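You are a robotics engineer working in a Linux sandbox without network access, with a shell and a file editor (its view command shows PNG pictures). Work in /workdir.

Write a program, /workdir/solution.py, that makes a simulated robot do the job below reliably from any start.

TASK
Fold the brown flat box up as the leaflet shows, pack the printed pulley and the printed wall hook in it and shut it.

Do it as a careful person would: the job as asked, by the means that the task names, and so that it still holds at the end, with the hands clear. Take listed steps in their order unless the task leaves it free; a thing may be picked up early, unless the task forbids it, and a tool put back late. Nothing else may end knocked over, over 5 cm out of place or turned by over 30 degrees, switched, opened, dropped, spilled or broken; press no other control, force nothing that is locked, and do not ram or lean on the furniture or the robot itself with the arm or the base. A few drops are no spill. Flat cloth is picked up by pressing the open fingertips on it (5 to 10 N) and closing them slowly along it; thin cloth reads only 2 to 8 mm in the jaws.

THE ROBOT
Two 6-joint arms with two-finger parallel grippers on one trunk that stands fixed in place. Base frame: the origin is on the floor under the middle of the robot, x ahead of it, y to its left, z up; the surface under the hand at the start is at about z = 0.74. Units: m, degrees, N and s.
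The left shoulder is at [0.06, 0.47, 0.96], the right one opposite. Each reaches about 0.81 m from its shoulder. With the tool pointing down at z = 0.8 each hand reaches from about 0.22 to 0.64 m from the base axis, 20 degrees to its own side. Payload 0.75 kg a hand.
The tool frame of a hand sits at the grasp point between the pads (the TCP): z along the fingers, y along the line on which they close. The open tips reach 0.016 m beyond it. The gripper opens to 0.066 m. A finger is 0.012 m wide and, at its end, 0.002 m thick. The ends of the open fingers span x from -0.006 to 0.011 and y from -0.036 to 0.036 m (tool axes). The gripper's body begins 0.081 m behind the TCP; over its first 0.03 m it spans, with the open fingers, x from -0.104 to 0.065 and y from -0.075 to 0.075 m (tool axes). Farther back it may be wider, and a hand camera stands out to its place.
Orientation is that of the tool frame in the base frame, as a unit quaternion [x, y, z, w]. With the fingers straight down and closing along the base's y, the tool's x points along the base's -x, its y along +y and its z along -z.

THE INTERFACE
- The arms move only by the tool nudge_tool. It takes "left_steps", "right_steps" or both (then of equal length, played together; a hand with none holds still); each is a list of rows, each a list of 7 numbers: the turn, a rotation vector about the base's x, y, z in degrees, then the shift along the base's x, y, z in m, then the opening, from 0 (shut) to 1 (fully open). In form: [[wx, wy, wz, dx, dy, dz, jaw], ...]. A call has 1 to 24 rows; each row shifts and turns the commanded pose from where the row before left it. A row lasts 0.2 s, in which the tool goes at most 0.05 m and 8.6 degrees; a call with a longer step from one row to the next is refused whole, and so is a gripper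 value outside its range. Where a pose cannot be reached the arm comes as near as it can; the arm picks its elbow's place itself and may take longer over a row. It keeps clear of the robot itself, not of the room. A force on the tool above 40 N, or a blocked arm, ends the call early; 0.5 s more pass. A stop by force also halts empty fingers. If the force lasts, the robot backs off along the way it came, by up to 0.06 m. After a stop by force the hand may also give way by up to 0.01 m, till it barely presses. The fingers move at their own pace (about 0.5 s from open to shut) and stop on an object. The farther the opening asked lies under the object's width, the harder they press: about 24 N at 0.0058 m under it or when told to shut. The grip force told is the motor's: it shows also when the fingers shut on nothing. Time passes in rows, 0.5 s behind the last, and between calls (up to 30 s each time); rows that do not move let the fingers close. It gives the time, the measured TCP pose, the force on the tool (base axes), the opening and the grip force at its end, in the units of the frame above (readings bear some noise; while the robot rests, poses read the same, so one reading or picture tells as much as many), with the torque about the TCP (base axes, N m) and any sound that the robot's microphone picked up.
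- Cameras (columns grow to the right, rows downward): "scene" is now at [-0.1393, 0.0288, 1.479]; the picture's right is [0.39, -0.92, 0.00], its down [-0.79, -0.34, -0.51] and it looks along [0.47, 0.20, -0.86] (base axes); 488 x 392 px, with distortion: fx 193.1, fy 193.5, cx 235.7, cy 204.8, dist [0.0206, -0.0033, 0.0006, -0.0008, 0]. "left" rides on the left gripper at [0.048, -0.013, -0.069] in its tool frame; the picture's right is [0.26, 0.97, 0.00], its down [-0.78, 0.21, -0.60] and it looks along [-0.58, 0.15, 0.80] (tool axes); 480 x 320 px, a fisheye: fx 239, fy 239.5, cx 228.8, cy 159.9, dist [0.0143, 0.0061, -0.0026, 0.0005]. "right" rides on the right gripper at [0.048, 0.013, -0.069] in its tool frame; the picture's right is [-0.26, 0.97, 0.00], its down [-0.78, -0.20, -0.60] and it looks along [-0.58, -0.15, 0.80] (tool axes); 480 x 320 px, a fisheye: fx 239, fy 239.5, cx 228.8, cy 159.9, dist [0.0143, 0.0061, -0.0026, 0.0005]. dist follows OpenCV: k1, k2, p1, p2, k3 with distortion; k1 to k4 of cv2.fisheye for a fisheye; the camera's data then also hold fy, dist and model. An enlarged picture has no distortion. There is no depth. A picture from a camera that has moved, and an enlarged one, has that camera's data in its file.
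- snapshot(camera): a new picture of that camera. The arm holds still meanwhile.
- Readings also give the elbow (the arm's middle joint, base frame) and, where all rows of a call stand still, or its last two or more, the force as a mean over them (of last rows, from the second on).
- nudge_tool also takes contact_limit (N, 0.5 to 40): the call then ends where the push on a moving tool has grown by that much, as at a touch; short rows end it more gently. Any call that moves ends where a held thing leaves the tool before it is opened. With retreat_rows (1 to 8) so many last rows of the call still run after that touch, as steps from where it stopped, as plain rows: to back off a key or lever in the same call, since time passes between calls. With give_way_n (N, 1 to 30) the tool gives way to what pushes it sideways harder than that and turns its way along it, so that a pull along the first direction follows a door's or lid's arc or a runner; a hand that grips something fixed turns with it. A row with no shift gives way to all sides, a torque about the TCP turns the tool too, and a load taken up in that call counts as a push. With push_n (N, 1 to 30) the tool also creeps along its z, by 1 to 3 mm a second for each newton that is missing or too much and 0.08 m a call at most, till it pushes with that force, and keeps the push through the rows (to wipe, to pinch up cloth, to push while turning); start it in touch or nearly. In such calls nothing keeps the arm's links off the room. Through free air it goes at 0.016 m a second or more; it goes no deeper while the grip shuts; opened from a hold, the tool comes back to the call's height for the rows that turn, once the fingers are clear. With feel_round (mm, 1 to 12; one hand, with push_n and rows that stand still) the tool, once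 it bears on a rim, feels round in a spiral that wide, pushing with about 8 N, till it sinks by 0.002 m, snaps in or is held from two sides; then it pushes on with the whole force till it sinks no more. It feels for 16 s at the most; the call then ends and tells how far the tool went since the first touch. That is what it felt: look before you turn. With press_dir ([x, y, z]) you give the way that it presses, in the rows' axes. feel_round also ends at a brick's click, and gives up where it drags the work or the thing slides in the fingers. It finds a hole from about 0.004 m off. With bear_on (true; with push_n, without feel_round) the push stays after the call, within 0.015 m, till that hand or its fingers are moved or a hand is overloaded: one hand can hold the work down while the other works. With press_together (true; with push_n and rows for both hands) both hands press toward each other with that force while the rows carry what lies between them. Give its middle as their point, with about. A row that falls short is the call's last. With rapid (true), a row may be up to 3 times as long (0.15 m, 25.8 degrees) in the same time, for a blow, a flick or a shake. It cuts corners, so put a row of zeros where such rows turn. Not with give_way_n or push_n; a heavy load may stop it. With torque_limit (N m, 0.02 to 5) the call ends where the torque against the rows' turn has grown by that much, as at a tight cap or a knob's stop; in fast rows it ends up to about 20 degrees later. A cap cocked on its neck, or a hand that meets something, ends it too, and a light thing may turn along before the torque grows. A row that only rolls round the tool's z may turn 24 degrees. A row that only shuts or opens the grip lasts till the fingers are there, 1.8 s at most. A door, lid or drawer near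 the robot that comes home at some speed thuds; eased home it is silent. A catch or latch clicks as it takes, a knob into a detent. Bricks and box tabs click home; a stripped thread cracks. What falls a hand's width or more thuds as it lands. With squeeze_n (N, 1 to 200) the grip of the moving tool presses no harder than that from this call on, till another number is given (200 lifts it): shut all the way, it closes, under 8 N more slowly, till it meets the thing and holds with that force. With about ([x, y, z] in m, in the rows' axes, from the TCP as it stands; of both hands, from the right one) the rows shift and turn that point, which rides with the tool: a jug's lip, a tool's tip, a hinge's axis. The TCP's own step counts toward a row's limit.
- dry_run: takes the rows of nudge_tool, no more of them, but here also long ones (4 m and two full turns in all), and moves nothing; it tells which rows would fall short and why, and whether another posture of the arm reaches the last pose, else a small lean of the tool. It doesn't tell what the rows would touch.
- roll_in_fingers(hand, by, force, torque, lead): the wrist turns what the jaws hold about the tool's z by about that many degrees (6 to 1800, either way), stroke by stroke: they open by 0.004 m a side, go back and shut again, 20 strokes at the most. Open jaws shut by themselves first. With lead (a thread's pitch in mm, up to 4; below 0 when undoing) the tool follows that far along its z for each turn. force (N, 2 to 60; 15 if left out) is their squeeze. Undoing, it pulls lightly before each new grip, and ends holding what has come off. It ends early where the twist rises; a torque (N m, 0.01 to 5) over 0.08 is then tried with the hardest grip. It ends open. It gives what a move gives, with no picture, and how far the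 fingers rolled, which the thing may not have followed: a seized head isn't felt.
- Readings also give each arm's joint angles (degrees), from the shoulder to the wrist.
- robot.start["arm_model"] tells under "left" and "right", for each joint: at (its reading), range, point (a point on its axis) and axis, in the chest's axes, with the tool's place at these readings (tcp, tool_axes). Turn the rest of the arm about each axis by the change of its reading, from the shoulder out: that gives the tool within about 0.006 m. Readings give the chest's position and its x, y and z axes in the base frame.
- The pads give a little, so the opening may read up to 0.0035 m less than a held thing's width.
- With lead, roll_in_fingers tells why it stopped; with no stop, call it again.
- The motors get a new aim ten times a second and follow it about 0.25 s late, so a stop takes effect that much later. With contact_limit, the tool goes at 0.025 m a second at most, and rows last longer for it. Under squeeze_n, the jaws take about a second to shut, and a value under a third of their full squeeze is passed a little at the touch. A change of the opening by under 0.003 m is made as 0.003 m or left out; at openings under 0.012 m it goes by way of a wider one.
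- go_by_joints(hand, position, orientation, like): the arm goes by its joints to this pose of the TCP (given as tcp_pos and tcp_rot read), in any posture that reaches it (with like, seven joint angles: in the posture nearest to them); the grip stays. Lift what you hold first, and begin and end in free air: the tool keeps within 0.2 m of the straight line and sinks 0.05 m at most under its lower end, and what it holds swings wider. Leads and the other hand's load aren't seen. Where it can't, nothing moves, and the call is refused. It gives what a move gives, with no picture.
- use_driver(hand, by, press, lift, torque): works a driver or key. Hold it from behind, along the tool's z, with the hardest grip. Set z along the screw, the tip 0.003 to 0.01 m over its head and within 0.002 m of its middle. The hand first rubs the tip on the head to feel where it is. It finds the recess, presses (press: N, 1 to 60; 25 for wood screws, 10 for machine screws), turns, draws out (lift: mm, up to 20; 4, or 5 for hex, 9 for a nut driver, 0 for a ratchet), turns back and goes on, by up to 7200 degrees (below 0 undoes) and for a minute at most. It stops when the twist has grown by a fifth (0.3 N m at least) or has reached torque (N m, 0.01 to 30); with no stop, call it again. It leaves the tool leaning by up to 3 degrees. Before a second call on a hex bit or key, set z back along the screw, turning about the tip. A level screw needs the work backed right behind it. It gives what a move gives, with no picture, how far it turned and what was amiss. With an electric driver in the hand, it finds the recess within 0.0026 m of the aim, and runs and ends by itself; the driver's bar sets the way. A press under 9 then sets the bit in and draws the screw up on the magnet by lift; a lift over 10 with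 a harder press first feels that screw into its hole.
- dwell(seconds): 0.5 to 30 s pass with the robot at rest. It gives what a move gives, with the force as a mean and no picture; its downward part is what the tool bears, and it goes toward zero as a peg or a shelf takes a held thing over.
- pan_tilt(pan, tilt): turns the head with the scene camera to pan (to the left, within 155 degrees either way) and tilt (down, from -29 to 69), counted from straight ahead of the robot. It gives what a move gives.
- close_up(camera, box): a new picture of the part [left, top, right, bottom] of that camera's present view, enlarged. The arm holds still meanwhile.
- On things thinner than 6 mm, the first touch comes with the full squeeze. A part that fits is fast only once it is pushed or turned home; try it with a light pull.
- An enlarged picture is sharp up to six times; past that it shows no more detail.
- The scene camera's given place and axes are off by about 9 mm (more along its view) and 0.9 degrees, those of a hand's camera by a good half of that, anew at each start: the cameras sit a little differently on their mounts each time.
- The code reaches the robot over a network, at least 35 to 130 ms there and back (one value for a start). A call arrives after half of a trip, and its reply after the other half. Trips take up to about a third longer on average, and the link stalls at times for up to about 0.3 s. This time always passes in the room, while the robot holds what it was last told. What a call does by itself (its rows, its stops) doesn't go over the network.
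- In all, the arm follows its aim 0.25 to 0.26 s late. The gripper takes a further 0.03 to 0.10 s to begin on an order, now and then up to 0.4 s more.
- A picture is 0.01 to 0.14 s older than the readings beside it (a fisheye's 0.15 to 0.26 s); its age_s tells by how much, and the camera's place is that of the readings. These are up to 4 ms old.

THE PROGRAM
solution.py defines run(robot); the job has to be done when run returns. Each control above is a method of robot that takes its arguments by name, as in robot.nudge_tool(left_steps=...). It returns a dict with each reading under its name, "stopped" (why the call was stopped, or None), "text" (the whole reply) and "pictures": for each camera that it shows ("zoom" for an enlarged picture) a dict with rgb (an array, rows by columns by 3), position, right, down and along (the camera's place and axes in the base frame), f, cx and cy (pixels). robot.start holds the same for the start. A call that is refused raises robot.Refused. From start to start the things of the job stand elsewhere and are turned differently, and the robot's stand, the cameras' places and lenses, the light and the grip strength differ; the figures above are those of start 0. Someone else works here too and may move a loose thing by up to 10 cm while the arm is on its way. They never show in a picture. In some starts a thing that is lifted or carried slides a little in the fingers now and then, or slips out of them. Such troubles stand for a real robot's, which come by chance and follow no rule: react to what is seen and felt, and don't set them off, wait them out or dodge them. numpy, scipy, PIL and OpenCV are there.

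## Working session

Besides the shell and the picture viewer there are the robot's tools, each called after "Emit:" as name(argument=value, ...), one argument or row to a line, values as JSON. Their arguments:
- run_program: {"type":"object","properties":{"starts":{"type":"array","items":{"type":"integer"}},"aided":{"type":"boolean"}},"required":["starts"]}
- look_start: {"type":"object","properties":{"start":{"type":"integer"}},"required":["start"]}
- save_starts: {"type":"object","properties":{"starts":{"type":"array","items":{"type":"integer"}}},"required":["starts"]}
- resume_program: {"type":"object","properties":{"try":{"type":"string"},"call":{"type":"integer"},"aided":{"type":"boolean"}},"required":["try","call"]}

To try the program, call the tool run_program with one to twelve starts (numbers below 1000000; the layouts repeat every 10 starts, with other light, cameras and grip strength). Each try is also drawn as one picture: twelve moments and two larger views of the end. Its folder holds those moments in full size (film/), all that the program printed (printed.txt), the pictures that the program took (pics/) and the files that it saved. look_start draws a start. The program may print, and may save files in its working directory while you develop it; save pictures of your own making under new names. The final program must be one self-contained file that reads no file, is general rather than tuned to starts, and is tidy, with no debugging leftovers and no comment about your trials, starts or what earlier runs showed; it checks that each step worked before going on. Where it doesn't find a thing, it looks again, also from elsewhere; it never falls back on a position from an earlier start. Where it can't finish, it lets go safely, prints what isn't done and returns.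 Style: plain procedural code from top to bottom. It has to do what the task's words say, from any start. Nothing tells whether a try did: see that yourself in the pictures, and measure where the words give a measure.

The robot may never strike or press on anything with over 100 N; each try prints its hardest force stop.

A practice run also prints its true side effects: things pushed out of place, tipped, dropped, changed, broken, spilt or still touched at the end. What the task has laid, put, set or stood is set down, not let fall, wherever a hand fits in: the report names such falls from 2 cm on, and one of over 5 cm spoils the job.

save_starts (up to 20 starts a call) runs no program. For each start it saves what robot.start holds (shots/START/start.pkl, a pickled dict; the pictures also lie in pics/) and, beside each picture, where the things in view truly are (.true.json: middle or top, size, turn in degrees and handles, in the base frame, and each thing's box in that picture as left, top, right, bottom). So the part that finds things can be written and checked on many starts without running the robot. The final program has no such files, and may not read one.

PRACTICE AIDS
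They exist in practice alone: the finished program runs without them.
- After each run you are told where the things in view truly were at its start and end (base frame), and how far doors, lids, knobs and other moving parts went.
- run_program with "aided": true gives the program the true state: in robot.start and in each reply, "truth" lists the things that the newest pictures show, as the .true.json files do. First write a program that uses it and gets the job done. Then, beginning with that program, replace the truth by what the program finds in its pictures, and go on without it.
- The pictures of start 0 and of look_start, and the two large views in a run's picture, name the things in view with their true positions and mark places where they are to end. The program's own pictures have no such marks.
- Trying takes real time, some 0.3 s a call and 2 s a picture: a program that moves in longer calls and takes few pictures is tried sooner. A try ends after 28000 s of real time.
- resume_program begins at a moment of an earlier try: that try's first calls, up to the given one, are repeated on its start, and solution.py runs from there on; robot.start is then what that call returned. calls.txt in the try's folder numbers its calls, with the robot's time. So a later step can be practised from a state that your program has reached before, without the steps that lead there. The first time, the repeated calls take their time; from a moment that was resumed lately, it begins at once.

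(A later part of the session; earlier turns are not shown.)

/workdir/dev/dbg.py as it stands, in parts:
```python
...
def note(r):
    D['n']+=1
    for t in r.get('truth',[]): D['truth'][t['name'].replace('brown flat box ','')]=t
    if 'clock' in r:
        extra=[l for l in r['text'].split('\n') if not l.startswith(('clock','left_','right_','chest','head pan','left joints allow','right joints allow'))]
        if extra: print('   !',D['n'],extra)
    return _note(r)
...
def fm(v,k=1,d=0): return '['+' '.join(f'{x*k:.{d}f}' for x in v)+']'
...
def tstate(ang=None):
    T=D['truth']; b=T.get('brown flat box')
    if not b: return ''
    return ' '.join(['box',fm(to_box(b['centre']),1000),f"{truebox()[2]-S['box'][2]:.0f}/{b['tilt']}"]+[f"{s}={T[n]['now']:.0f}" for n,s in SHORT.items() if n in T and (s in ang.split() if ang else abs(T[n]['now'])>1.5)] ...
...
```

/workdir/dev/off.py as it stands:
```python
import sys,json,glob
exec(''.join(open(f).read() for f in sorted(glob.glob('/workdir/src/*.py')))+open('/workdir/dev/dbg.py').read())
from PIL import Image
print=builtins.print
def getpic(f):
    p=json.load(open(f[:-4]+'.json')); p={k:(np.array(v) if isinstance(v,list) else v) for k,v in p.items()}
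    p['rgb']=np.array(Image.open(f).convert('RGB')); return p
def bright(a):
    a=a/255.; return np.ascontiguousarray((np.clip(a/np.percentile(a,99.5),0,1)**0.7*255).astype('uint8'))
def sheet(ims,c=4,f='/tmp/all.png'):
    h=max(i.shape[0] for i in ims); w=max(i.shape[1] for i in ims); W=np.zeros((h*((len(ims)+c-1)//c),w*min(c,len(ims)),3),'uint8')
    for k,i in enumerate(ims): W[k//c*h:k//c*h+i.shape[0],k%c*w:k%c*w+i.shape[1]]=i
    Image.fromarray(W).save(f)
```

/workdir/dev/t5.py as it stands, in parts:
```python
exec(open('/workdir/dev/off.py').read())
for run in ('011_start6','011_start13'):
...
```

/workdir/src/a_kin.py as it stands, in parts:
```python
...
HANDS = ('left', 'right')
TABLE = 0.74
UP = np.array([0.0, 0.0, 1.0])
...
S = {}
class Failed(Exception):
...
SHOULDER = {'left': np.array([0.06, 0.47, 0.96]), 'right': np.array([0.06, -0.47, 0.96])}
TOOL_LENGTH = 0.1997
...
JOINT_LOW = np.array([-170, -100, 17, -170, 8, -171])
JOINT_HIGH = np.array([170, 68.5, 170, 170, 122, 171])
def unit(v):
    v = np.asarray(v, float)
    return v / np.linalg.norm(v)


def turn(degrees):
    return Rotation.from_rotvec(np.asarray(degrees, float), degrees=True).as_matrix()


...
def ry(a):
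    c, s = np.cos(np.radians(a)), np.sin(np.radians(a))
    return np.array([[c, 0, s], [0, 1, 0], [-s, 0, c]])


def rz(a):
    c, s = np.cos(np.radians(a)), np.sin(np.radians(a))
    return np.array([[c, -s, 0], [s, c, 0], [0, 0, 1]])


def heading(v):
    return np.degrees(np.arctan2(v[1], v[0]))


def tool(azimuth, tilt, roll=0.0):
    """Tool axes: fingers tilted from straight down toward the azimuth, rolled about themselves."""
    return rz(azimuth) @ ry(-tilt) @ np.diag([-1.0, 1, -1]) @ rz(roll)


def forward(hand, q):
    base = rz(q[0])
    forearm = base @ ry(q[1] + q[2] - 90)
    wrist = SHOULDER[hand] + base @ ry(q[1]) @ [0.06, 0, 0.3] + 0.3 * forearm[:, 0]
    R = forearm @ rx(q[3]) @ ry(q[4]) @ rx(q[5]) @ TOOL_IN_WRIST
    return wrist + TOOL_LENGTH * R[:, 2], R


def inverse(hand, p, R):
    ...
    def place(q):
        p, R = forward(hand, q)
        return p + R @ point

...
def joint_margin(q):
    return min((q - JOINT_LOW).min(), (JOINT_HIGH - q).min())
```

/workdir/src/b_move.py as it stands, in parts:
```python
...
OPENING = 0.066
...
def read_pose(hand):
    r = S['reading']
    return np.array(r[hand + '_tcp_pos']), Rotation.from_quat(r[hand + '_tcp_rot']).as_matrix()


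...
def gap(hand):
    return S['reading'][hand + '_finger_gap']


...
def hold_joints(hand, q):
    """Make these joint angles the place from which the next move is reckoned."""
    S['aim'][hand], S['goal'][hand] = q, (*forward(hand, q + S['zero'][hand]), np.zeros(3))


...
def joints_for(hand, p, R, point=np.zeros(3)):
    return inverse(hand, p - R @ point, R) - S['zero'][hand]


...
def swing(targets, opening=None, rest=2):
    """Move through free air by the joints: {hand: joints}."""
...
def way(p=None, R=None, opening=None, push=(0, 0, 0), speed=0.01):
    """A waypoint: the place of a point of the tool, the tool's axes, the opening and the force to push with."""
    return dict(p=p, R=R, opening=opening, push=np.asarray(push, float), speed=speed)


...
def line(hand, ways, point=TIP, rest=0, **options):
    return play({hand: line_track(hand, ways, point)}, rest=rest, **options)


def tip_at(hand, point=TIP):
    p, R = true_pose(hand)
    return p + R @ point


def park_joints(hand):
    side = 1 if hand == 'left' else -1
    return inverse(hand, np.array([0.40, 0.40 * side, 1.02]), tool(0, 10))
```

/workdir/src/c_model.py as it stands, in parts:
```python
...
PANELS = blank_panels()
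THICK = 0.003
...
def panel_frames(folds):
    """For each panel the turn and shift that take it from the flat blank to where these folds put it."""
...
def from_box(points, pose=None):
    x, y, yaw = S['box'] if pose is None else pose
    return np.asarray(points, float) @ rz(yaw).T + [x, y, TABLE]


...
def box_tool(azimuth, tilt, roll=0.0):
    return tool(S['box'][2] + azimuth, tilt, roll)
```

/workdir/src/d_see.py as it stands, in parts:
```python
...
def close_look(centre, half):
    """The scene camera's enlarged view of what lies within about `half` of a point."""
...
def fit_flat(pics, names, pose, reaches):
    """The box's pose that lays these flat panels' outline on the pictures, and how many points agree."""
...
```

```bash
cd /workdir; cat > dev/geo.py <<'EOF'
# offline kinematic checker: records the tracks instead of sending them
exec(open('/workdir/dev/off.py').read())
from scipy.spatial import ConvexHull
import itertools
def boxpts(x,y,z): return np.array(list(itertools.product(x,y,z)),float)
def pieces(hand,g):
    out={}
    for s in (1,-1):
        pts=np.vstack([boxpts((-.003,.0085),(g/2,g/2+.002),(.016,)),boxpts((-.028,.032),(g/2,g/2+.028),(-.05,)),boxpts((-.028,.032),(g/2,g/2+.028),(-.075,))])
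        out['fing%+d'%s]=pts*[1,s,1]
    c=0.013*(1 if hand=='right' else -1)
    out['rail']=boxpts((-.02,.032),(-.075,.075),(-.105,-.075)); out['motor']=boxpts((-.035,.035),(-.04,.04),(-.13,-.095))
    out['brack']=boxpts((-.105,-.03),(-.022,.022),(-.14,-.083)); out['cam']=boxpts((.035,.065),(c-.015,c+.015),(-.095,-.062))
    out['wrist']=boxpts((-.03,.03),(-.03,.03),(-.23,-.13))
    return out
def edgepts(P,step=0.006):
    H=ConvexHull(P); E={tuple(sorted((t[i],t[(i+1)%3]))) for t in H.simplices for i in range(3)}
    return np.vstack([np.linspace(P[a],P[b],2+int(np.linalg.norm(P[a]-P[b])/step)) for a,b in E]),np.unique(H.equations.round(6),axis=0)
_c={}
def body(hand,q,g):
    key=(hand,round(g,3))
    if key not in _c: _c[key]={k:edgepts(v) for k,v in pieces(hand,key[1]).items()}
    p,R=forward(hand,q); out={k:(pts@R.T+p,np.c_[eq[:,:3]@R.T,eq[:,3]-eq[:,:3]@R.T@p]) for k,(pts,eq) in _c[key].items()}
    if 'fore' not in _c: _c['fore']=edgepts(boxpts((-.3,-.03),(-.035,.035),(-.03,.03)),0.015)
    F=rz(q[0])@ry(q[1]+q[2]-90); w=p-TOOL_LENGTH*R[:,2]; pts,eq=_c['fore']
    out['fore']=(pts@F.T+w,np.c_[eq[:,:3]@F.T,eq[:,3]-eq[:,:3]@F.T@w])
    return out
def sd(a,b): return min((a[0]@b[1][:,:3].T+b[1][:,3]).max(1).min(),(b[0]@a[1][:,:3].T+a[1][:,3]).max(1).min())
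def closest(A,B):
    return min((sd(a,b),ka,kb) for ka,a in A.items() for kb,b in B.items())
_p={n:edgepts(np.array([[x,y,z] for x,y in v[3] for z in (0,THICK)])) for n,v in PANELS.items()}
def boxbody(folds,pose=None,names=None):
    pose=S['box'] if pose is None else pose; out={}
    for n,(A,a) in panel_frames(folds).items():
        if names and n not in names: continue
        R=rz(pose[2])@A; p=from_box(a,pose); pts,eq=_p[n]
        out[n]=(pts@R.T+p,np.c_[eq[:,:3]@R.T,eq[:,3]-eq[:,:3]@R.T@p])
    return out
PLAT={'plat':edgepts(boxpts((-.1,.2),(-.7,.7),(.78,.83)),0.02)}
REC=[]
def play(tracks,rest=0,**o):
    for i in range(max(len(t) for t in tracks.values())):
        for h,t in tracks.items(): S['aim'][h],S['opening'][h]=t[min(i,len(t)-1)]
        REC.append((dict(S['aim']),dict(S['opening']),dict(S['folds']),S.get('tag','')))
    for h in HANDS:
        p,R=forward(h,S['aim'][h]) if h not in S['goal'] or not S['goal'][h][2].any() else S['goal'][h][:2]
        S['reading'].update({h+'_tcp_pos':p,h+'_tcp_rot':Rotation.from_matrix(R).as_quat(),h+'_finger_gap':S['opening'][h],h+'_grasp_force':10,h+'_force':np.zeros(3)})
    return 'click'
def learn_command(*a): pass
def wait(*a): pass
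def show(*a,**k): pass
def reset(pose,folds={}):
    S.clear(); REC.clear()
    S.update(reading={},aim={},goal={},opening=dict.fromkeys(HANDS,OPENING),folds=dict(folds),zero={h:np.zeros(6) for h in HANDS},box=np.array(pose,float),offline=True)
    for h in HANDS: hold_joints(h,park_joints(h))
    play({h:[(S['aim'][h],OPENING)] for h in HANDS})
def margins():
    return {h:min((joint_margin(r[0][h]),int(np.argmin(np.minimum(r[0][h]-JOINT_LOW,JOINT_HIGH-r[0][h])))) for r in REC) for h in HANDS}
def report(step=1):
    res={}
    for i,(q,g,folds,tag) in enumerate(REC[::step]):
        B={h:body(h,q[h],g[h]) for h in HANDS}; X=boxbody(folds)
        items={'hh':closest(B['left'],B['right'])}
        for h in HANDS:
            nf={k:v for k,v in B[h].items() if not k.startswith('fing')}
            items[h[0]+'box']=closest(nf,X); items[h[0]+'plat']=closest(B[h],PLAT)
            items[h[0]+'table']=min((v[0][:,2].min()-TABLE,k) for k,v in nf.items())
            m=np.minimum(q[h]-JOINT_LOW,JOINT_HIGH-q[h]); items[h[0]+'joint']=(m.min()/1000,'j%d'%m.argmin())
        for k,v in items.items():
            if (tag,k) not in res or v[0]<res[tag,k][0]: res[tag,k]=(*v,i*step)
    for tag in dict.fromkeys(t for t,_ in res):
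        print(tag,' | '.join(f"{k} {v[0]*1000:.0f} {' '.join(map(str,v[1:]))}" for (t,k),v in res.items() if t==tag and v[0]<(0.008 if 'joint' in k else 0.025)))
    print('rows',len(REC))
def draw(i,az=-150,el=30,scale=1300,size=(480,400),folds=None):
    q,g,f,tag=REC[i]; polys=[]
    V=np.array([[np.sin(np.radians(-az)),np.cos(np.radians(az)),0],[0,0,0],[0,0,0]],float); d=-np.array([np.cos(np.radians(az))*np.cos(np.radians(el)),np.sin(np.radians(az))*np.cos(np.radians(el)),np.sin(np.radians(el))])
    V[2]=d; V[0]=unit(np.cross(d,UP)); V[1]=np.cross(d,V[0]); V=V@rz(S['box'][2]).T; c=from_box([0,-0.03,0.08])
    im=np.full((size[1],size[0],3),230,'uint8'); zb=np.full(im.shape[:2],9.)
    yy,xx=np.mgrid[:size[1],:size[0]]; O=c+((xx-size[0]/2)[...,None]*V[0]+(yy-size[1]/2)[...,None]*V[1])/scale
    for col,B in (((90,90,200),body('left',q['left'],g['left'])),((90,160,90),body('right',q['right'],g['right'])),((220,170,110),boxbody(folds or f))):
        for k,(pts,eq) in B.items():
            uv=(pts-c)@V[:2].T*scale+np.array(size)/2; u0,v0=np.clip(uv.min(0).astype(int)-1,0,size); u1,v1=np.clip(uv.max(0).astype(int)+2,0,size)
            if u1<=u0 or v1<=v0: continue
            den=eq[:,:3]@V[2]; den[abs(den)<1e-9]=1e-9; t=-(O[v0:v1,u0:u1]@eq[:,:3].T+eq[:,3])/den
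            tin=np.where(den<0,t,-9); hit=(tin.max(2)<np.where(den>0,t,9).min(2))&(tin.max(2)<zb[v0:v1,u0:u1])
            sh=0.55+0.45*np.abs(eq[:,:3]@unit([0.3,0.5,0.8]))[tin.argmax(2)]
            im[v0:v1,u0:u1][hit]=(sh[hit][:,None]*col).astype('uint8'); zb[v0:v1,u0:u1][hit]=tin.max(2)[hit]
    cv2.putText(im,f'{i} {tag}',(4,14),0,0.45,(0,0,0)); return im
EOF
cat > src/e_fold.py <<'EOF'
# ---------------------------------------------------------------- holding, shifting and folding

SIDE = {'left': 1, 'right': -1}
OTHER = {'left': 'right', 'right': 'left'}
END = np.array([0.0025, 0.0, 0.016])
HEEL = np.array([0.0085, 0.0, 0.016])


def wait(seconds):
    note(S['robot'].dwell(seconds=seconds))


def box_vector(v):
    return rz(S['box'][2]) @ np.asarray(v, float)


def leaned(R, outward, degrees):
    """The tool leant so that its body hangs out along a direction of the box."""
    return turn(degrees * np.cross(UP, box_vector(outward))) @ R


def pad(R, outward, opening, point=END):
    """The tip of the finger that stands farther out along a direction of the box."""
    return point + [0, np.sign(R[:, 1] @ box_vector(outward)) * opening / 2, 0]


def fly(hand, p, R, point=END, opening=None, height=0.11):
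    """Rise, cross over at a safe height and come down to a place."""
    now = S['goal'][hand][0] + S['goal'][hand][1] @ END
    if now[2] < TABLE + height:
        line(hand, [way(np.r_[now[:2], TABLE + height], speed=0.025)], END)
    swing({hand: joints_for(hand, np.r_[p[:2], max(p[2], TABLE + height)], R, point)}, opening, rest=0)
    line(hand, [way(p, speed=0.025)], point)


def stand_back(*hands):
    for hand in hands:
        now = S['goal'][hand][0] + S['goal'][hand][1] @ END
        if now[2] < TABLE + 0.11:
            line(hand, [way(np.r_[now[:2], TABLE + 0.11], speed=0.025)], END)
    swing({hand: inverse(hand, np.array([0.38, 0.27 * SIDE[hand] - 0.07, 0.98]), tool(-60 * SIDE[hand], 10)) for hand in hands}, OPENING)


def press(hand, place, azimuth, tilt, force=6):
    """Hold the card down with both open fingertips."""
    fly(hand, from_box([*place, 0.02]), box_tool(azimuth, tilt), HEEL, OPENING)
    line(hand, [way(from_box([*place, THICK])), way(push=-force * UP)], HEEL, rest=1)


def let_go(hand):
    p = tip_at(hand, HEEL)
    line(hand, [way(p, speed=0.008), way(p + 0.02 * UP)], HEEL)


def shift_box(target, hand, place=(0, 0)):
    """Slide the box to a pose with two fingertips on its bottom."""
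    start, target = S['box'].copy(), np.asarray(target, float)
    middle = (from_box([*place, 0], start) + from_box([*place, 0], target)) / 2
    azimuth = heading(middle - SHOULDER[hand]) - (start[2] + target[2]) / 2
    for tilt in range(10, 46, 5):
        if all(joint_margin(joints_for(hand, from_box([*place, -0.015], pose), tool(pose[2] + azimuth, tilt), HEEL)) > 2 for pose in (start, target)):
            break
    press(hand, place, azimuth, tilt, 5)
    goal = from_box([*place, THICK], target)
    line(hand, [way(goal, tool(target[2] + azimuth, tilt), push=-5 * UP, speed=0.012)], HEEL, rest=1)
    line(hand, [way(goal + (goal - tip_at(hand, HEEL)) * [1, 1, 0], push=-5 * UP)], HEEL, rest=1)
    let_go(hand)
    S['box'] = target


def pry(hand, edge, outward, azimuth, tilt=0, angle=24):
    """Raise a flat panel's cut edge: nip it against a fingertip that stands on the card, and roll over that tip."""
    edge, outward = np.array([*edge, 0.0]), np.array([*outward, 0.0])
    upright = box_tool(azimuth, tilt)
    point = HEEL if tilt else END

    def nip(inward, height, roll, opening, force):
        R = leaned(upright, -outward, roll)
        inner = from_box(edge - inward * outward + height * UP)
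        return way(inner + R @ (point - pad(R, -outward, opening, point)), R, opening, -force * UP, 0.008)

    first = nip(0.060, 0.02, -3, OPENING, 0)
    fly(hand, first['p'], first['R'], point, OPENING)
    line(hand, [nip(0.060, 0.004, -3, OPENING, 0), nip(0.060, 0.004, -2.5, OPENING, 8)], point, rest=1)
    line(hand, [nip(0.054, 0.004, -2.5, 0.050, 8)], point, rest=3)
    show(hand, 'nip')
    line(hand, [nip(0.054, 0.004, angle, 0.047, 8)], point, rest=1)
    held = S['reading'][hand + '_grasp_force'] > 3
    show(hand, 'rolled')
    wait(3)
    show(hand, 'waited')
    line(hand, [nip(0.054, 0.004, angle, 0.047, 1), nip(0.056, 0.006, angle, OPENING, 0), nip(0.056, 0.04, angle, OPENING, 0)], point)
    show(hand, 'freed')
    return held


def sweep(hand, crease, outward, width, azimuth, tilt, lean, angle, name):
    """Get a fingertip under a raised edge, push the panel over to an angle and hold it there while the crease sets."""
    crease, outward = np.array([*crease, THICK / 2]), np.array([*outward, 0.0])
    R = leaned(box_tool(azimuth, tilt), outward, lean)
    tip = pad(R, outward, OPENING, HEEL)

    def arc(a, force, radius=width - 0.009):
        along, normal = (np.cos(np.radians(b)) * outward + np.sin(np.radians(b)) * UP for b in (a, a + 90))
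        return way(from_box(crease + radius * along - 0.0015 * normal), push=force * box_vector(normal))

    outside = from_box(crease + (width + 0.008) * outward)
    fly(hand, outside + 0.015 * UP, R, tip, OPENING)
    line(hand, [way(outside, speed=0.006), arc(4, 0)], tip)
    show(hand, 'under', point=tip)
    line(hand, [arc(a, min(a / 25, 3)) for a in np.linspace(15, angle, 9)], tip, rest=1)
    show(hand, 'over', point=tip)
    wait(8)
    show(hand, 'held', point=tip)
    line(hand, [arc(a, 0) for a in np.linspace(angle - 15, 0.6 * angle - 20, 4)], tip)
    S['folds'][name] = 0.6 * angle
    show(hand, 'back', point=tip)


def fold_side(s):
    where = 'far' if s > 0 else 'near'
    S['tag'] = where + ' pry'
    pry('right', (s * 0.129, -0.05), (s, 0), 90)
    stand_back('right')
    locate()
    S['tag'] = where + ' sweep'
    press('left', (-s * 0.025, 0.04), -90, 28)
    sweep('right', (s * 0.0815, -0.04), (s, 0), 0.0475, 90, 30, 28, 135, where + ' side')
    let_go('left')
    stand_back(*HANDS)
    locate()


def locate():
    if S.get('offline'):
        return
    pic = close_look(from_box([0, -0.06, 0]), 0.2)
    frames = panel_frames(S['folds'])
    flat = [name for name in PANELS if frames[name][0][2, 2] > 0.999]
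    S['box'], agree = fit_flat([pic], flat, S['box'], (14, 8, 4))
    print('located', fm(S['box'], 1, 4), agree, tstate())


EOF
cat > dev/t6.py <<'EOF'
exec(open('/workdir/dev/geo.py').read())
for pose in ((0.41,0,-20),(0.41,-0.03,-10),(0.41,-0.05,0),(0.40,0.0,-10),(0.42,0.02,-30)):
    reset(pose); print(pose)
    try: fold_side(-1); fold_side(1)
    except Failed as e: print(e,S['tag'])
    report(2)
EOF
python3 dev/t6.py
```

```text
(0.41, 0, -20)
 
near pry rplat 10 rail plat 22
near sweep hh 20 brack fing-1 116 | lbox 23 cam inner 76 | rplat -24 rail plat 94
far pry rjoint 3 j1 164
far sweep hh 19 brack fing+1 240 | lbox 12 rail near front ear 208
rows 272
(0.41, -0.03, -10)
 
near pry rplat 13 rail plat 22
near sweep hh 20 brack fing-1 110 | lbox 23 cam inner 72 | rplat -23 rail plat 88 | rjoint 2 j4 108
far pry rjoint 3 j1 158
far sweep hh 20 brack fing+1 232 | lbox 10 rail near front ear 200 | rjoint 1 j1 216
rows 265
(0.41, -0.05, 0)
a place is out of the right arm's reach near sweep
 
near pry 
near sweep lbox 23 cam inner 72 | rplat -12 rail plat 84 | rjoint -0 j4 82
rows 90
(0.4, 0.0, -10)
a place is out of the right arm's reach far pry
 
near pry rplat 5 rail plat 22
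near sweep hh 19 brack fing-1 112 | lbox 24 cam inner 74 | rplat -25 rail plat 90 | rjoint 5 j4 110
far pry rjoint -6 j2 152
rows 157
(0.42, 0.02, -30)
 
near pry rplat 15 rail plat 24
near sweep hh 19 brack fing-1 120 | lbox 22 cam inner 80 | ljoint 6 j1 80 | rplat -25 rail plat 98
far pry rjoint 3 j1 170
far sweep hh 20 brack fing+1 246 | lbox 11 rail near front ear 214
rows 280
```

```bash
cd /workdir; ls; wc -l src/*.py dev/*; cat src/a_kin.py src/b_move.py
```

```text
dev
pics
runs
shots
solution.py
src
start0
   95 src/a_kin.py
  135 src/b_move.py
   84 src/c_model.py
  299 src/d_see.py
  143 src/e_fold.py
   42 dev/dbg.py
   88 dev/geo.py
    2 dev/l.sh
  240 dev/lib.py
    2 dev/mk.sh
   13 dev/off.py
   17 dev/sheet.py
   28 dev/t1.py
   27 dev/t2.py
   48 dev/t3.py
   22 dev/t4.py
   22 dev/t5.py
    6 dev/t6.py
 1313 total
import cv2
import numpy as np
from scipy.optimize import least_squares
from scipy.spatial.transform import Rotation

HANDS = ('left', 'right')
TABLE = 0.74
UP = np.array([0.0, 0.0, 1.0])

# What the program knows at the moment: readings, commands, calibration, the box's pose and folds.
S = {}


class Failed(Exception):
    """A step that could not be done."""


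# ---------------------------------------------------------------- geometry and arm kinematics

SHOULDER = {'left': np.array([0.06, 0.47, 0.96]), 'right': np.array([0.06, -0.47, 0.96])}
TOOL_LENGTH = 0.1997
TOOL_IN_WRIST = np.array([[0.0, 0, 1], [0, 1, 0], [-1, 0, 0]])
JOINT_LOW = np.array([-170, -100, 17, -170, 8, -171])
JOINT_HIGH = np.array([170, 68.5, 170, 170, 122, 171])


def unit(v):
    v = np.asarray(v, float)
    return v / np.linalg.norm(v)


def turn(degrees):
    return Rotation.from_rotvec(np.asarray(degrees, float), degrees=True).as_matrix()


def turn_of(R):
    return Rotation.from_matrix(R).as_rotvec(degrees=True)


def rx(a):
    c, s = np.cos(np.radians(a)), np.sin(np.radians(a))
    return np.array([[1, 0, 0], [0, c, -s], [0, s, c]])


def ry(a):
    c, s = np.cos(np.radians(a)), np.sin(np.radians(a))
    return np.array([[c, 0, s], [0, 1, 0], [-s, 0, c]])


def rz(a):
    c, s = np.cos(np.radians(a)), np.sin(np.radians(a))
    return np.array([[c, -s, 0], [s, c, 0], [0, 0, 1]])


def heading(v):
    return np.degrees(np.arctan2(v[1], v[0]))


def tool(azimuth, tilt, roll=0.0):
    """Tool axes: fingers tilted from straight down toward the azimuth, rolled about themselves."""
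    return rz(azimuth) @ ry(-tilt) @ np.diag([-1.0, 1, -1]) @ rz(roll)


def forward(hand, q):
    base = rz(q[0])
    forearm = base @ ry(q[1] + q[2] - 90)
    wrist = SHOULDER[hand] + base @ ry(q[1]) @ [0.06, 0, 0.3] + 0.3 * forearm[:, 0]
    R = forearm @ rx(q[3]) @ ry(q[4]) @ rx(q[5]) @ TOOL_IN_WRIST
    return wrist + TOOL_LENGTH * R[:, 2], R


def inverse(hand, p, R):
    w = p - TOOL_LENGTH * R[:, 2] - SHOULDER[hand]
    upper, offset = np.hypot(0.3, 0.06), np.degrees(np.arctan2(0.06, 0.3))
    bend = np.arccos(np.clip((w @ w - upper ** 2 - 0.09) / (0.6 * upper), -1, 1))
    lean = np.arctan2(np.hypot(w[0], w[1]), w[2]) - np.arctan2(0.3 * np.sin(bend), upper + 0.3 * np.cos(bend))
    q = [heading(w), np.degrees(lean) - offset, np.degrees(bend) + offset]
    M = (rz(q[0]) @ ry(q[1] + q[2] - 90)).T @ R @ TOOL_IN_WRIST.T
    wrist = [np.arctan2(M[1, 0], -M[2, 0]), np.arccos(np.clip(M[0, 0], -1, 1)), np.arctan2(M[0, 1], M[0, 2])]
    return np.array([*q, *np.degrees(wrist)])


def leverage(hand, q, point=np.zeros(3)):
    """How a point of the tool moves with each joint (m per radian), one row for each joint."""
    def place(q):
        p, R = forward(hand, q)
        return p + R @ point

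    return np.array([place(q + step) - place(q) for step in 0.001 * np.eye(6)]) / np.radians(0.001)


def joint_margin(q):
    return min((q - JOINT_LOW).min(), (JOINT_HIGH - q).min())


# ---------------------------------------------------------------- moving the arms

# Each joint sticks within a band around its command (degrees), sags under the arm's weight and yields to
# a load (degrees per N m). The commands lead by that much.
BAND = np.array([0.13, 1.08, 0.39, 0.14, 0.18, 0.16])
SAG = np.array([0, 2.2, 1.2, 2.0, 0.4, 0])
YIELD = np.array([0.35, 0.41, 0.23, 1.4, 0.6, 1.4])
OPENING = 0.066
TIP = np.array([0.0025, 0.0, 0.015])
TIP_CORNER = np.array([0.0085, 0.033, 0.015])


def note(reply):
    if 'clock' in reply:
        S['reading'] = reply
    return reply


def read_pose(hand):
    r = S['reading']
    return np.array(r[hand + '_tcp_pos']), Rotation.from_quat(r[hand + '_tcp_rot']).as_matrix()


def read_joints(hand):
    return inverse(hand, *read_pose(hand))


def true_pose(hand):
    return forward(hand, read_joints(hand) + S['zero'][hand])


def gap(hand):
    return S['reading'][hand + '_finger_gap']


def command_for(hand, q, way):
    return forward(hand, q + SAG * leverage(hand, q)[:, 2] + [0, -0.24, 0, 0, 0, 0] + BAND * way)


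def hold_joints(hand, q):
    """Make these joint angles the place from which the next move is reckoned."""
    S['aim'][hand], S['goal'][hand] = q, (*forward(hand, q + S['zero'][hand]), np.zeros(3))


def learn_command(hand, gain=0.2):
    """After a move through free air, the readings tell where the command really stands."""
    p, R = S['command'][hand]
    p1, R1 = command_for(hand, read_joints(hand), S['way'][hand])
    S['command'][hand] = (p + gain * (p1 - p), turn(gain * turn_of(R1 @ R.T)) @ R)


def joints_for(hand, p, R, point=np.zeros(3)):
    return inverse(hand, p - R @ point, R) - S['zero'][hand]


def play(tracks, rest=0, **options):
    """Run {hand: [(joints, opening), ...]}; returns the text of the replies. Raises Failed at a force stop."""
    length = max(len(t) for t in tracks.values()) + rest
    rows = {hand: [] for hand in tracks}
    for i in range(length):
        steps = {}
        for hand, track in tracks.items():
            q, opening = track[min(i, len(track) - 1)]
            S['way'][hand] = np.clip(S['way'][hand] + (q - S['aim'][hand]) / 0.1, -1, 1)
            p, R = command_for(hand, q, S['way'][hand])
            p0, R0 = S['command'][hand]
            steps[hand] = np.r_[turn_of(R @ R0.T), p - p0]
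            S['aim'][hand], S['command'][hand], S['opening'][hand] = q, (p, R), opening
        n = 1 + int(max(max(np.linalg.norm(s[:3]) / 8.55, np.linalg.norm(s[3:]) / 0.0499) for s in steps.values()))
        for hand, step in steps.items():
            rows[hand] += [[float(v) for v in (*(step / n), np.clip(S['opening'][hand] / OPENING, 0, 1))]] * n
    text = ''
    for i in range(0, len(next(iter(rows.values()))), 24):
        reply = note(S['robot'].nudge_tool(**{hand + '_steps': r[i:i + 24] for hand, r in rows.items()}, **options))
        text += reply['text']
        if reply['stopped']:
            for hand in tracks:
                S['command'][hand], S['way'][hand] = read_pose(hand), np.zeros(6)
                hold_joints(hand, read_joints(hand))
            raise Failed('a move was stopped: ' + str(reply['stopped']))
    return text


def swing(targets, opening=None, rest=2):
    """Move through free air by the joints: {hand: joints}."""
    tracks = {}
    for hand, q in targets.items():
        q0 = S['aim'][hand]
        (p0, R0), (p1, R1) = forward(hand, q0), forward(hand, q)
        n = 1 + int(max(np.linalg.norm(p1 - p0) / 0.035, np.linalg.norm(turn_of(R1 @ R0.T)) / 7.5, np.abs(q - q0).max() / 9))
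        tracks[hand] = [(q0 + (q - q0) * (i + 1) / n, S['opening'][hand] if opening is None else opening) for i in range(n)]
    play(tracks, rest=rest)
    for hand, q in targets.items():
        learn_command(hand)
        hold_joints(hand, q)


def way(p=None, R=None, opening=None, push=(0, 0, 0), speed=0.01):
    """A waypoint: the place of a point of the tool, the tool's axes, the opening and the force to push with."""
    return dict(p=p, R=R, opening=opening, push=np.asarray(push, float), speed=speed)


def line_track(hand, ways, point=TIP):
    """Straight lines of a point of the tool through the waypoints; what they leave out stays as it was."""
    p0, R0, push0 = S['goal'][hand]
    p0, opening0, track = p0 + R0 @ point, S['opening'][hand], []
    for w in ways:
        p, R, opening = (old if w[key] is None else w[key] for key, old in (('p', p0), ('R', R0), ('opening', opening0)))
        spun = turn_of(R @ R0.T)
        travel = np.linalg.norm(p - p0) + 0.002 * np.linalg.norm(w['push'] - push0)
        n = 1 + int(max(travel, 0.0015 * np.linalg.norm(spun), 0.5 * abs(opening - opening0)) / w['speed'])
        for t in np.arange(1, n + 1) / n:
            q = joints_for(hand, p0 + t * (p - p0), turn(t * spun) @ R0, point)
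            if joint_margin(q) < -1.5:
                raise Failed('a place is out of the %s arm\'s reach' % hand)
            track.append((q + YIELD * (leverage(hand, q, point) @ (push0 + t * (w['push'] - push0))), opening0 + t * (opening - opening0)))
        p0, R0, opening0, push0 = p, R, opening, w['push']
    S['goal'][hand] = (p0 - R0 @ point, R0, push0)
    return track


def line(hand, ways, point=TIP, rest=0, **options):
    return play({hand: line_track(hand, ways, point)}, rest=rest, **options)


def tip_at(hand, point=TIP):
    p, R = true_pose(hand)
    return p + R @ point


def park_joints(hand):
    side = 1 if hand == 'left' else -1
    return inverse(hand, np.array([0.40, 0.40 * side, 1.02]), tool(0, 10))
```

```bash
cd /workdir; cat src/c_model.py src/e_fold.py
```

```text
# ---------------------------------------------------------------- the box as hinged panels
# Box frame: origin under the middle of the bottom, X toward the far side wall, Y toward the front wall, Z up.

def blank_panels():
    """name: (parent, a point of the crease, its axis, outline), all in the flat blank."""
    def mirrored(half):
        return half + [(-x, y) for x, y in half[::-1]]

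    panels = {
        'bottom': (None, None, None, mirrored([(.0815, -.0767), (.0815, .0767)])),
        'front': ('bottom', (0, .0767), (1, 0), mirrored([(.082, .0767), (.082, .125)])),
        'top': ('front', (0, .125), (1, 0), mirrored([(.0785, .125), (.0785, .1316)])),
        'inner': ('top', (0, .1316), (1, 0),
                  mirrored([(.0785, .1316), (.0757, .178), (.062, .178), (.060, .181), (.029, .181), (.027, .178)])),
        'back': ('bottom', (0, -.0767), (-1, 0), mirrored([(.0805, -.1247), (.0805, -.0767)])),
        'lid': ('back', (0, -.1247), (-1, 0), mirrored([(.077, -.2676), (.077, -.1247)])),
        'flap': ('lid', (0, -.2676), (-1, 0), mirrored([(.060, -.308), (.0715, -.2676)]))}
    side = [(.0815, -.0735), (.129, -.0735), (.129, .0735), (.0815, .0735)]
    front_ear = [(.084, .0735), (.127, .0735), (.127, .1135), (.117, .1333), (.084, .1333)]
    back_ear = [(.084, -.129), (.117, -.129), (.127, -.109), (.127, -.0735), (.084, -.0735)]
    wing = [(.077, -.2615), (.116, -.246), (.116, -.1755), (.109, -.161), (.101, -.149), (.092, -.139),
            (.084, -.1335), (.077, -.1315)]
    for where, s in (('far', 1), ('near', -1)):
        for name, parent, point, axis, outline in (
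                ('side', 'bottom', (s * .0815, 0), (0, -s), side),
                ('front ear', where + ' side', (0, .0735), (1, 0), front_ear),
                ('back ear', where + ' side', (0, -.0735), (-1, 0), back_ear),
                ('wing', 'lid', (s * .077, 0), (0, -s), wing)):
            panels[where + ' ' + name] = (parent, point, axis, [(s * x, y) for x, y in outline][::s])
    return panels


PANELS = blank_panels()
THICK = 0.003


def cut_edges(step=0.005):
    """Points (x, y, outward nx, ny) along each panel's share of the blank's outline."""
    outlines = {name: np.array(panel[3], 'float32') for name, panel in PANELS.items()}
    edges = {}
    for name, outline in outlines.items():
        points = []
        for a, b in zip(outline, np.roll(outline, -1, 0)):
            along = unit(b - a)
            out = np.array([along[1], -along[0]])
            n = int(np.linalg.norm(b - a) / step)
            for i in range(n):
                p = a + (b - a) * (i + 0.5) / n
                beyond = tuple(float(v) for v in 1000 * (p + 0.005 * out))
                if all(cv2.pointPolygonTest(1000 * o, beyond, False) < 0 for o in outlines.values()):
                    points.append([*p, *out])
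        edges[name] = np.array(points).reshape(-1, 4)
    return edges


CUT_EDGES = cut_edges()


def panel_frames(folds):
    """For each panel the turn and shift that take it from the flat blank to where these folds put it."""
    frames = {'bottom': (np.eye(3), np.zeros(3))}
    for name, (parent, point, axis, _) in PANELS.items():
        if parent:
            R = turn(np.array([*axis, 0.0]) * folds.get(name, 0))
            c = np.array([*point, THICK / 2])
            A, a = frames[parent]
            frames[name] = (A @ R, A @ (c - R @ c) + a)
    return frames


def from_box(points, pose=None):
    x, y, yaw = S['box'] if pose is None else pose
    return np.asarray(points, float) @ rz(yaw).T + [x, y, TABLE]


def to_box(points):
    x, y, yaw = S['box']
    return (np.asarray(points, float) - [x, y, TABLE]) @ rz(yaw)


def box_tool(azimuth, tilt, roll=0.0):
    return tool(S['box'][2] + azimuth, tilt, roll)


# ---------------------------------------------------------------- holding, shifting and folding

SIDE = {'left': 1, 'right': -1}
OTHER = {'left': 'right', 'right': 'left'}
END = np.array([0.0025, 0.0, 0.016])
HEEL = np.array([0.0085, 0.0, 0.016])


def wait(seconds):
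    note(S['robot'].dwell(seconds=seconds))


def box_vector(v):
    return rz(S['box'][2]) @ np.asarray(v, float)


def leaned(R, outward, degrees):
    """The tool leant so that its body hangs out along a direction of the box."""
    return turn(degrees * np.cross(UP, box_vector(outward))) @ R


def pad(R, outward, opening, point=END):
    """The tip of the finger that stands farther out along a direction of the box."""
    return point + [0, np.sign(R[:, 1] @ box_vector(outward)) * opening / 2, 0]


def fly(hand, p, R, point=END, opening=None, height=0.11):
    """Rise, cross over at a safe height and come down to a place."""
    now = S['goal'][hand][0] + S['goal'][hand][1] @ END
    if now[2] < TABLE + height:
        line(hand, [way(np.r_[now[:2], TABLE + height], speed=0.025)], END)
    swing({hand: joints_for(hand, np.r_[p[:2], max(p[2], TABLE + height)], R, point)}, opening, rest=0)
    line(hand, [way(p, speed=0.025)], point)


def stand_back(*hands):
    for hand in hands:
        now = S['goal'][hand][0] + S['goal'][hand][1] @ END
        if now[2] < TABLE + 0.11:
            line(hand, [way(np.r_[now[:2], TABLE + 0.11], speed=0.025)], END)
    swing({hand: inverse(hand, np.array([0.38, 0.27 * SIDE[hand] - 0.07, 0.98]), tool(-60 * SIDE[hand], 10)) for hand in hands}, OPENING)


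def press(hand, place, azimuth, tilt, force=6):
    """Hold the card down with both open fingertips."""
    fly(hand, from_box([*place, 0.02]), box_tool(azimuth, tilt), HEEL, OPENING)
    line(hand, [way(from_box([*place, THICK])), way(push=-force * UP)], HEEL, rest=1)


def let_go(hand):
    p = tip_at(hand, HEEL)
    line(hand, [way(p, speed=0.008), way(p + 0.02 * UP)], HEEL)


def shift_box(target, hand, place=(0, 0)):
    """Slide the box to a pose with two fingertips on its bottom."""
    start, target = S['box'].copy(), np.asarray(target, float)
    middle = (from_box([*place, 0], start) + from_box([*place, 0], target)) / 2
    azimuth = heading(middle - SHOULDER[hand]) - (start[2] + target[2]) / 2
    for tilt in range(10, 46, 5):
        if all(joint_margin(joints_for(hand, from_box([*place, -0.015], pose), tool(pose[2] + azimuth, tilt), HEEL)) > 2 for pose in (start, target)):
            break
    press(hand, place, azimuth, tilt, 5)
    goal = from_box([*place, THICK], target)
    line(hand, [way(goal, tool(target[2] + azimuth, tilt), push=-5 * UP, speed=0.012)], HEEL, rest=1)
    line(hand, [way(goal + (goal - tip_at(hand, HEEL)) * [1, 1, 0], push=-5 * UP)], HEEL, rest=1)
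    let_go(hand)
    S['box'] = target


def pry(hand, edge, outward, azimuth, tilt=0, angle=24):
    """Raise a flat panel's cut edge: nip it against a fingertip that stands on the card, and roll over that tip."""
    edge, outward = np.array([*edge, 0.0]), np.array([*outward, 0.0])
    upright = box_tool(azimuth, tilt)
    point = HEEL if tilt else END

    def nip(inward, height, roll, opening, force):
        R = leaned(upright, -outward, roll)
        inner = from_box(edge - inward * outward + height * UP)
        return way(inner + R @ (point - pad(R, -outward, opening, point)), R, opening, -force * UP, 0.008)

    first = nip(0.060, 0.02, -3, OPENING, 0)
    fly(hand, first['p'], first['R'], point, OPENING)
    line(hand, [nip(0.060, 0.004, -3, OPENING, 0), nip(0.060, 0.004, -2.5, OPENING, 8)], point, rest=1)
    line(hand, [nip(0.054, 0.004, -2.5, 0.050, 8)], point, rest=3)
    show(hand, 'nip')
    line(hand, [nip(0.054, 0.004, angle, 0.047, 8)], point, rest=1)
    held = S['reading'][hand + '_grasp_force'] > 3
    show(hand, 'rolled')
    wait(3)
    show(hand, 'waited')
    line(hand, [nip(0.054, 0.004, angle, 0.047, 1), nip(0.056, 0.006, angle, OPENING, 0), nip(0.056, 0.04, angle, OPENING, 0)], point)
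    show(hand, 'freed')
    return held


def sweep(hand, crease, outward, width, azimuth, tilt, lean, angle, name):
    """Get a fingertip under a raised edge, push the panel over to an angle and hold it there while the crease sets."""
    crease, outward = np.array([*crease, THICK / 2]), np.array([*outward, 0.0])
    R = leaned(box_tool(azimuth, tilt), outward, lean)
    tip = pad(R, outward, OPENING, HEEL)

    def arc(a, force, radius=width - 0.009):
        along, normal = (np.cos(np.radians(b)) * outward + np.sin(np.radians(b)) * UP for b in (a, a + 90))
        return way(from_box(crease + radius * along - 0.0015 * normal), push=force * box_vector(normal))

    outside = from_box(crease + (width + 0.008) * outward)
    fly(hand, outside + 0.015 * UP, R, tip, OPENING)
    line(hand, [way(outside, speed=0.006), arc(4, 0)], tip)
    show(hand, 'under', point=tip)
    line(hand, [arc(a, min(a / 25, 3)) for a in np.linspace(15, angle, 9)], tip, rest=1)
    show(hand, 'over', point=tip)
    wait(8)
    show(hand, 'held', point=tip)
    line(hand, [arc(a, 0) for a in np.linspace(angle - 15, 0.6 * angle - 20, 4)], tip)
    S['folds'][name] = 0.6 * angle
    show(hand, 'back', point=tip)


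def fold_side(s):
    where = 'far' if s > 0 else 'near'
    S['tag'] = where + ' pry'
    pry('right', (s * 0.129, -0.05), (s, 0), 90)
    stand_back('right')
    locate()
    S['tag'] = where + ' sweep'
    press('left', (-s * 0.025, 0.04), -90, 28)
    sweep('right', (s * 0.0815, -0.04), (s, 0), 0.0475, 90, 30, 28, 135, where + ' side')
    let_go('left')
    stand_back(*HANDS)
    locate()


def locate():
    if S.get('offline'):
        return
    pic = close_look(from_box([0, -0.06, 0]), 0.2)
    frames = panel_frames(S['folds'])
    flat = [name for name in PANELS if frames[name][0][2, 2] > 0.999]
    S['box'], agree = fit_flat([pic], flat, S['box'], (14, 8, 4))
    print('located', fm(S['box'], 1, 4), agree, tstate())
```

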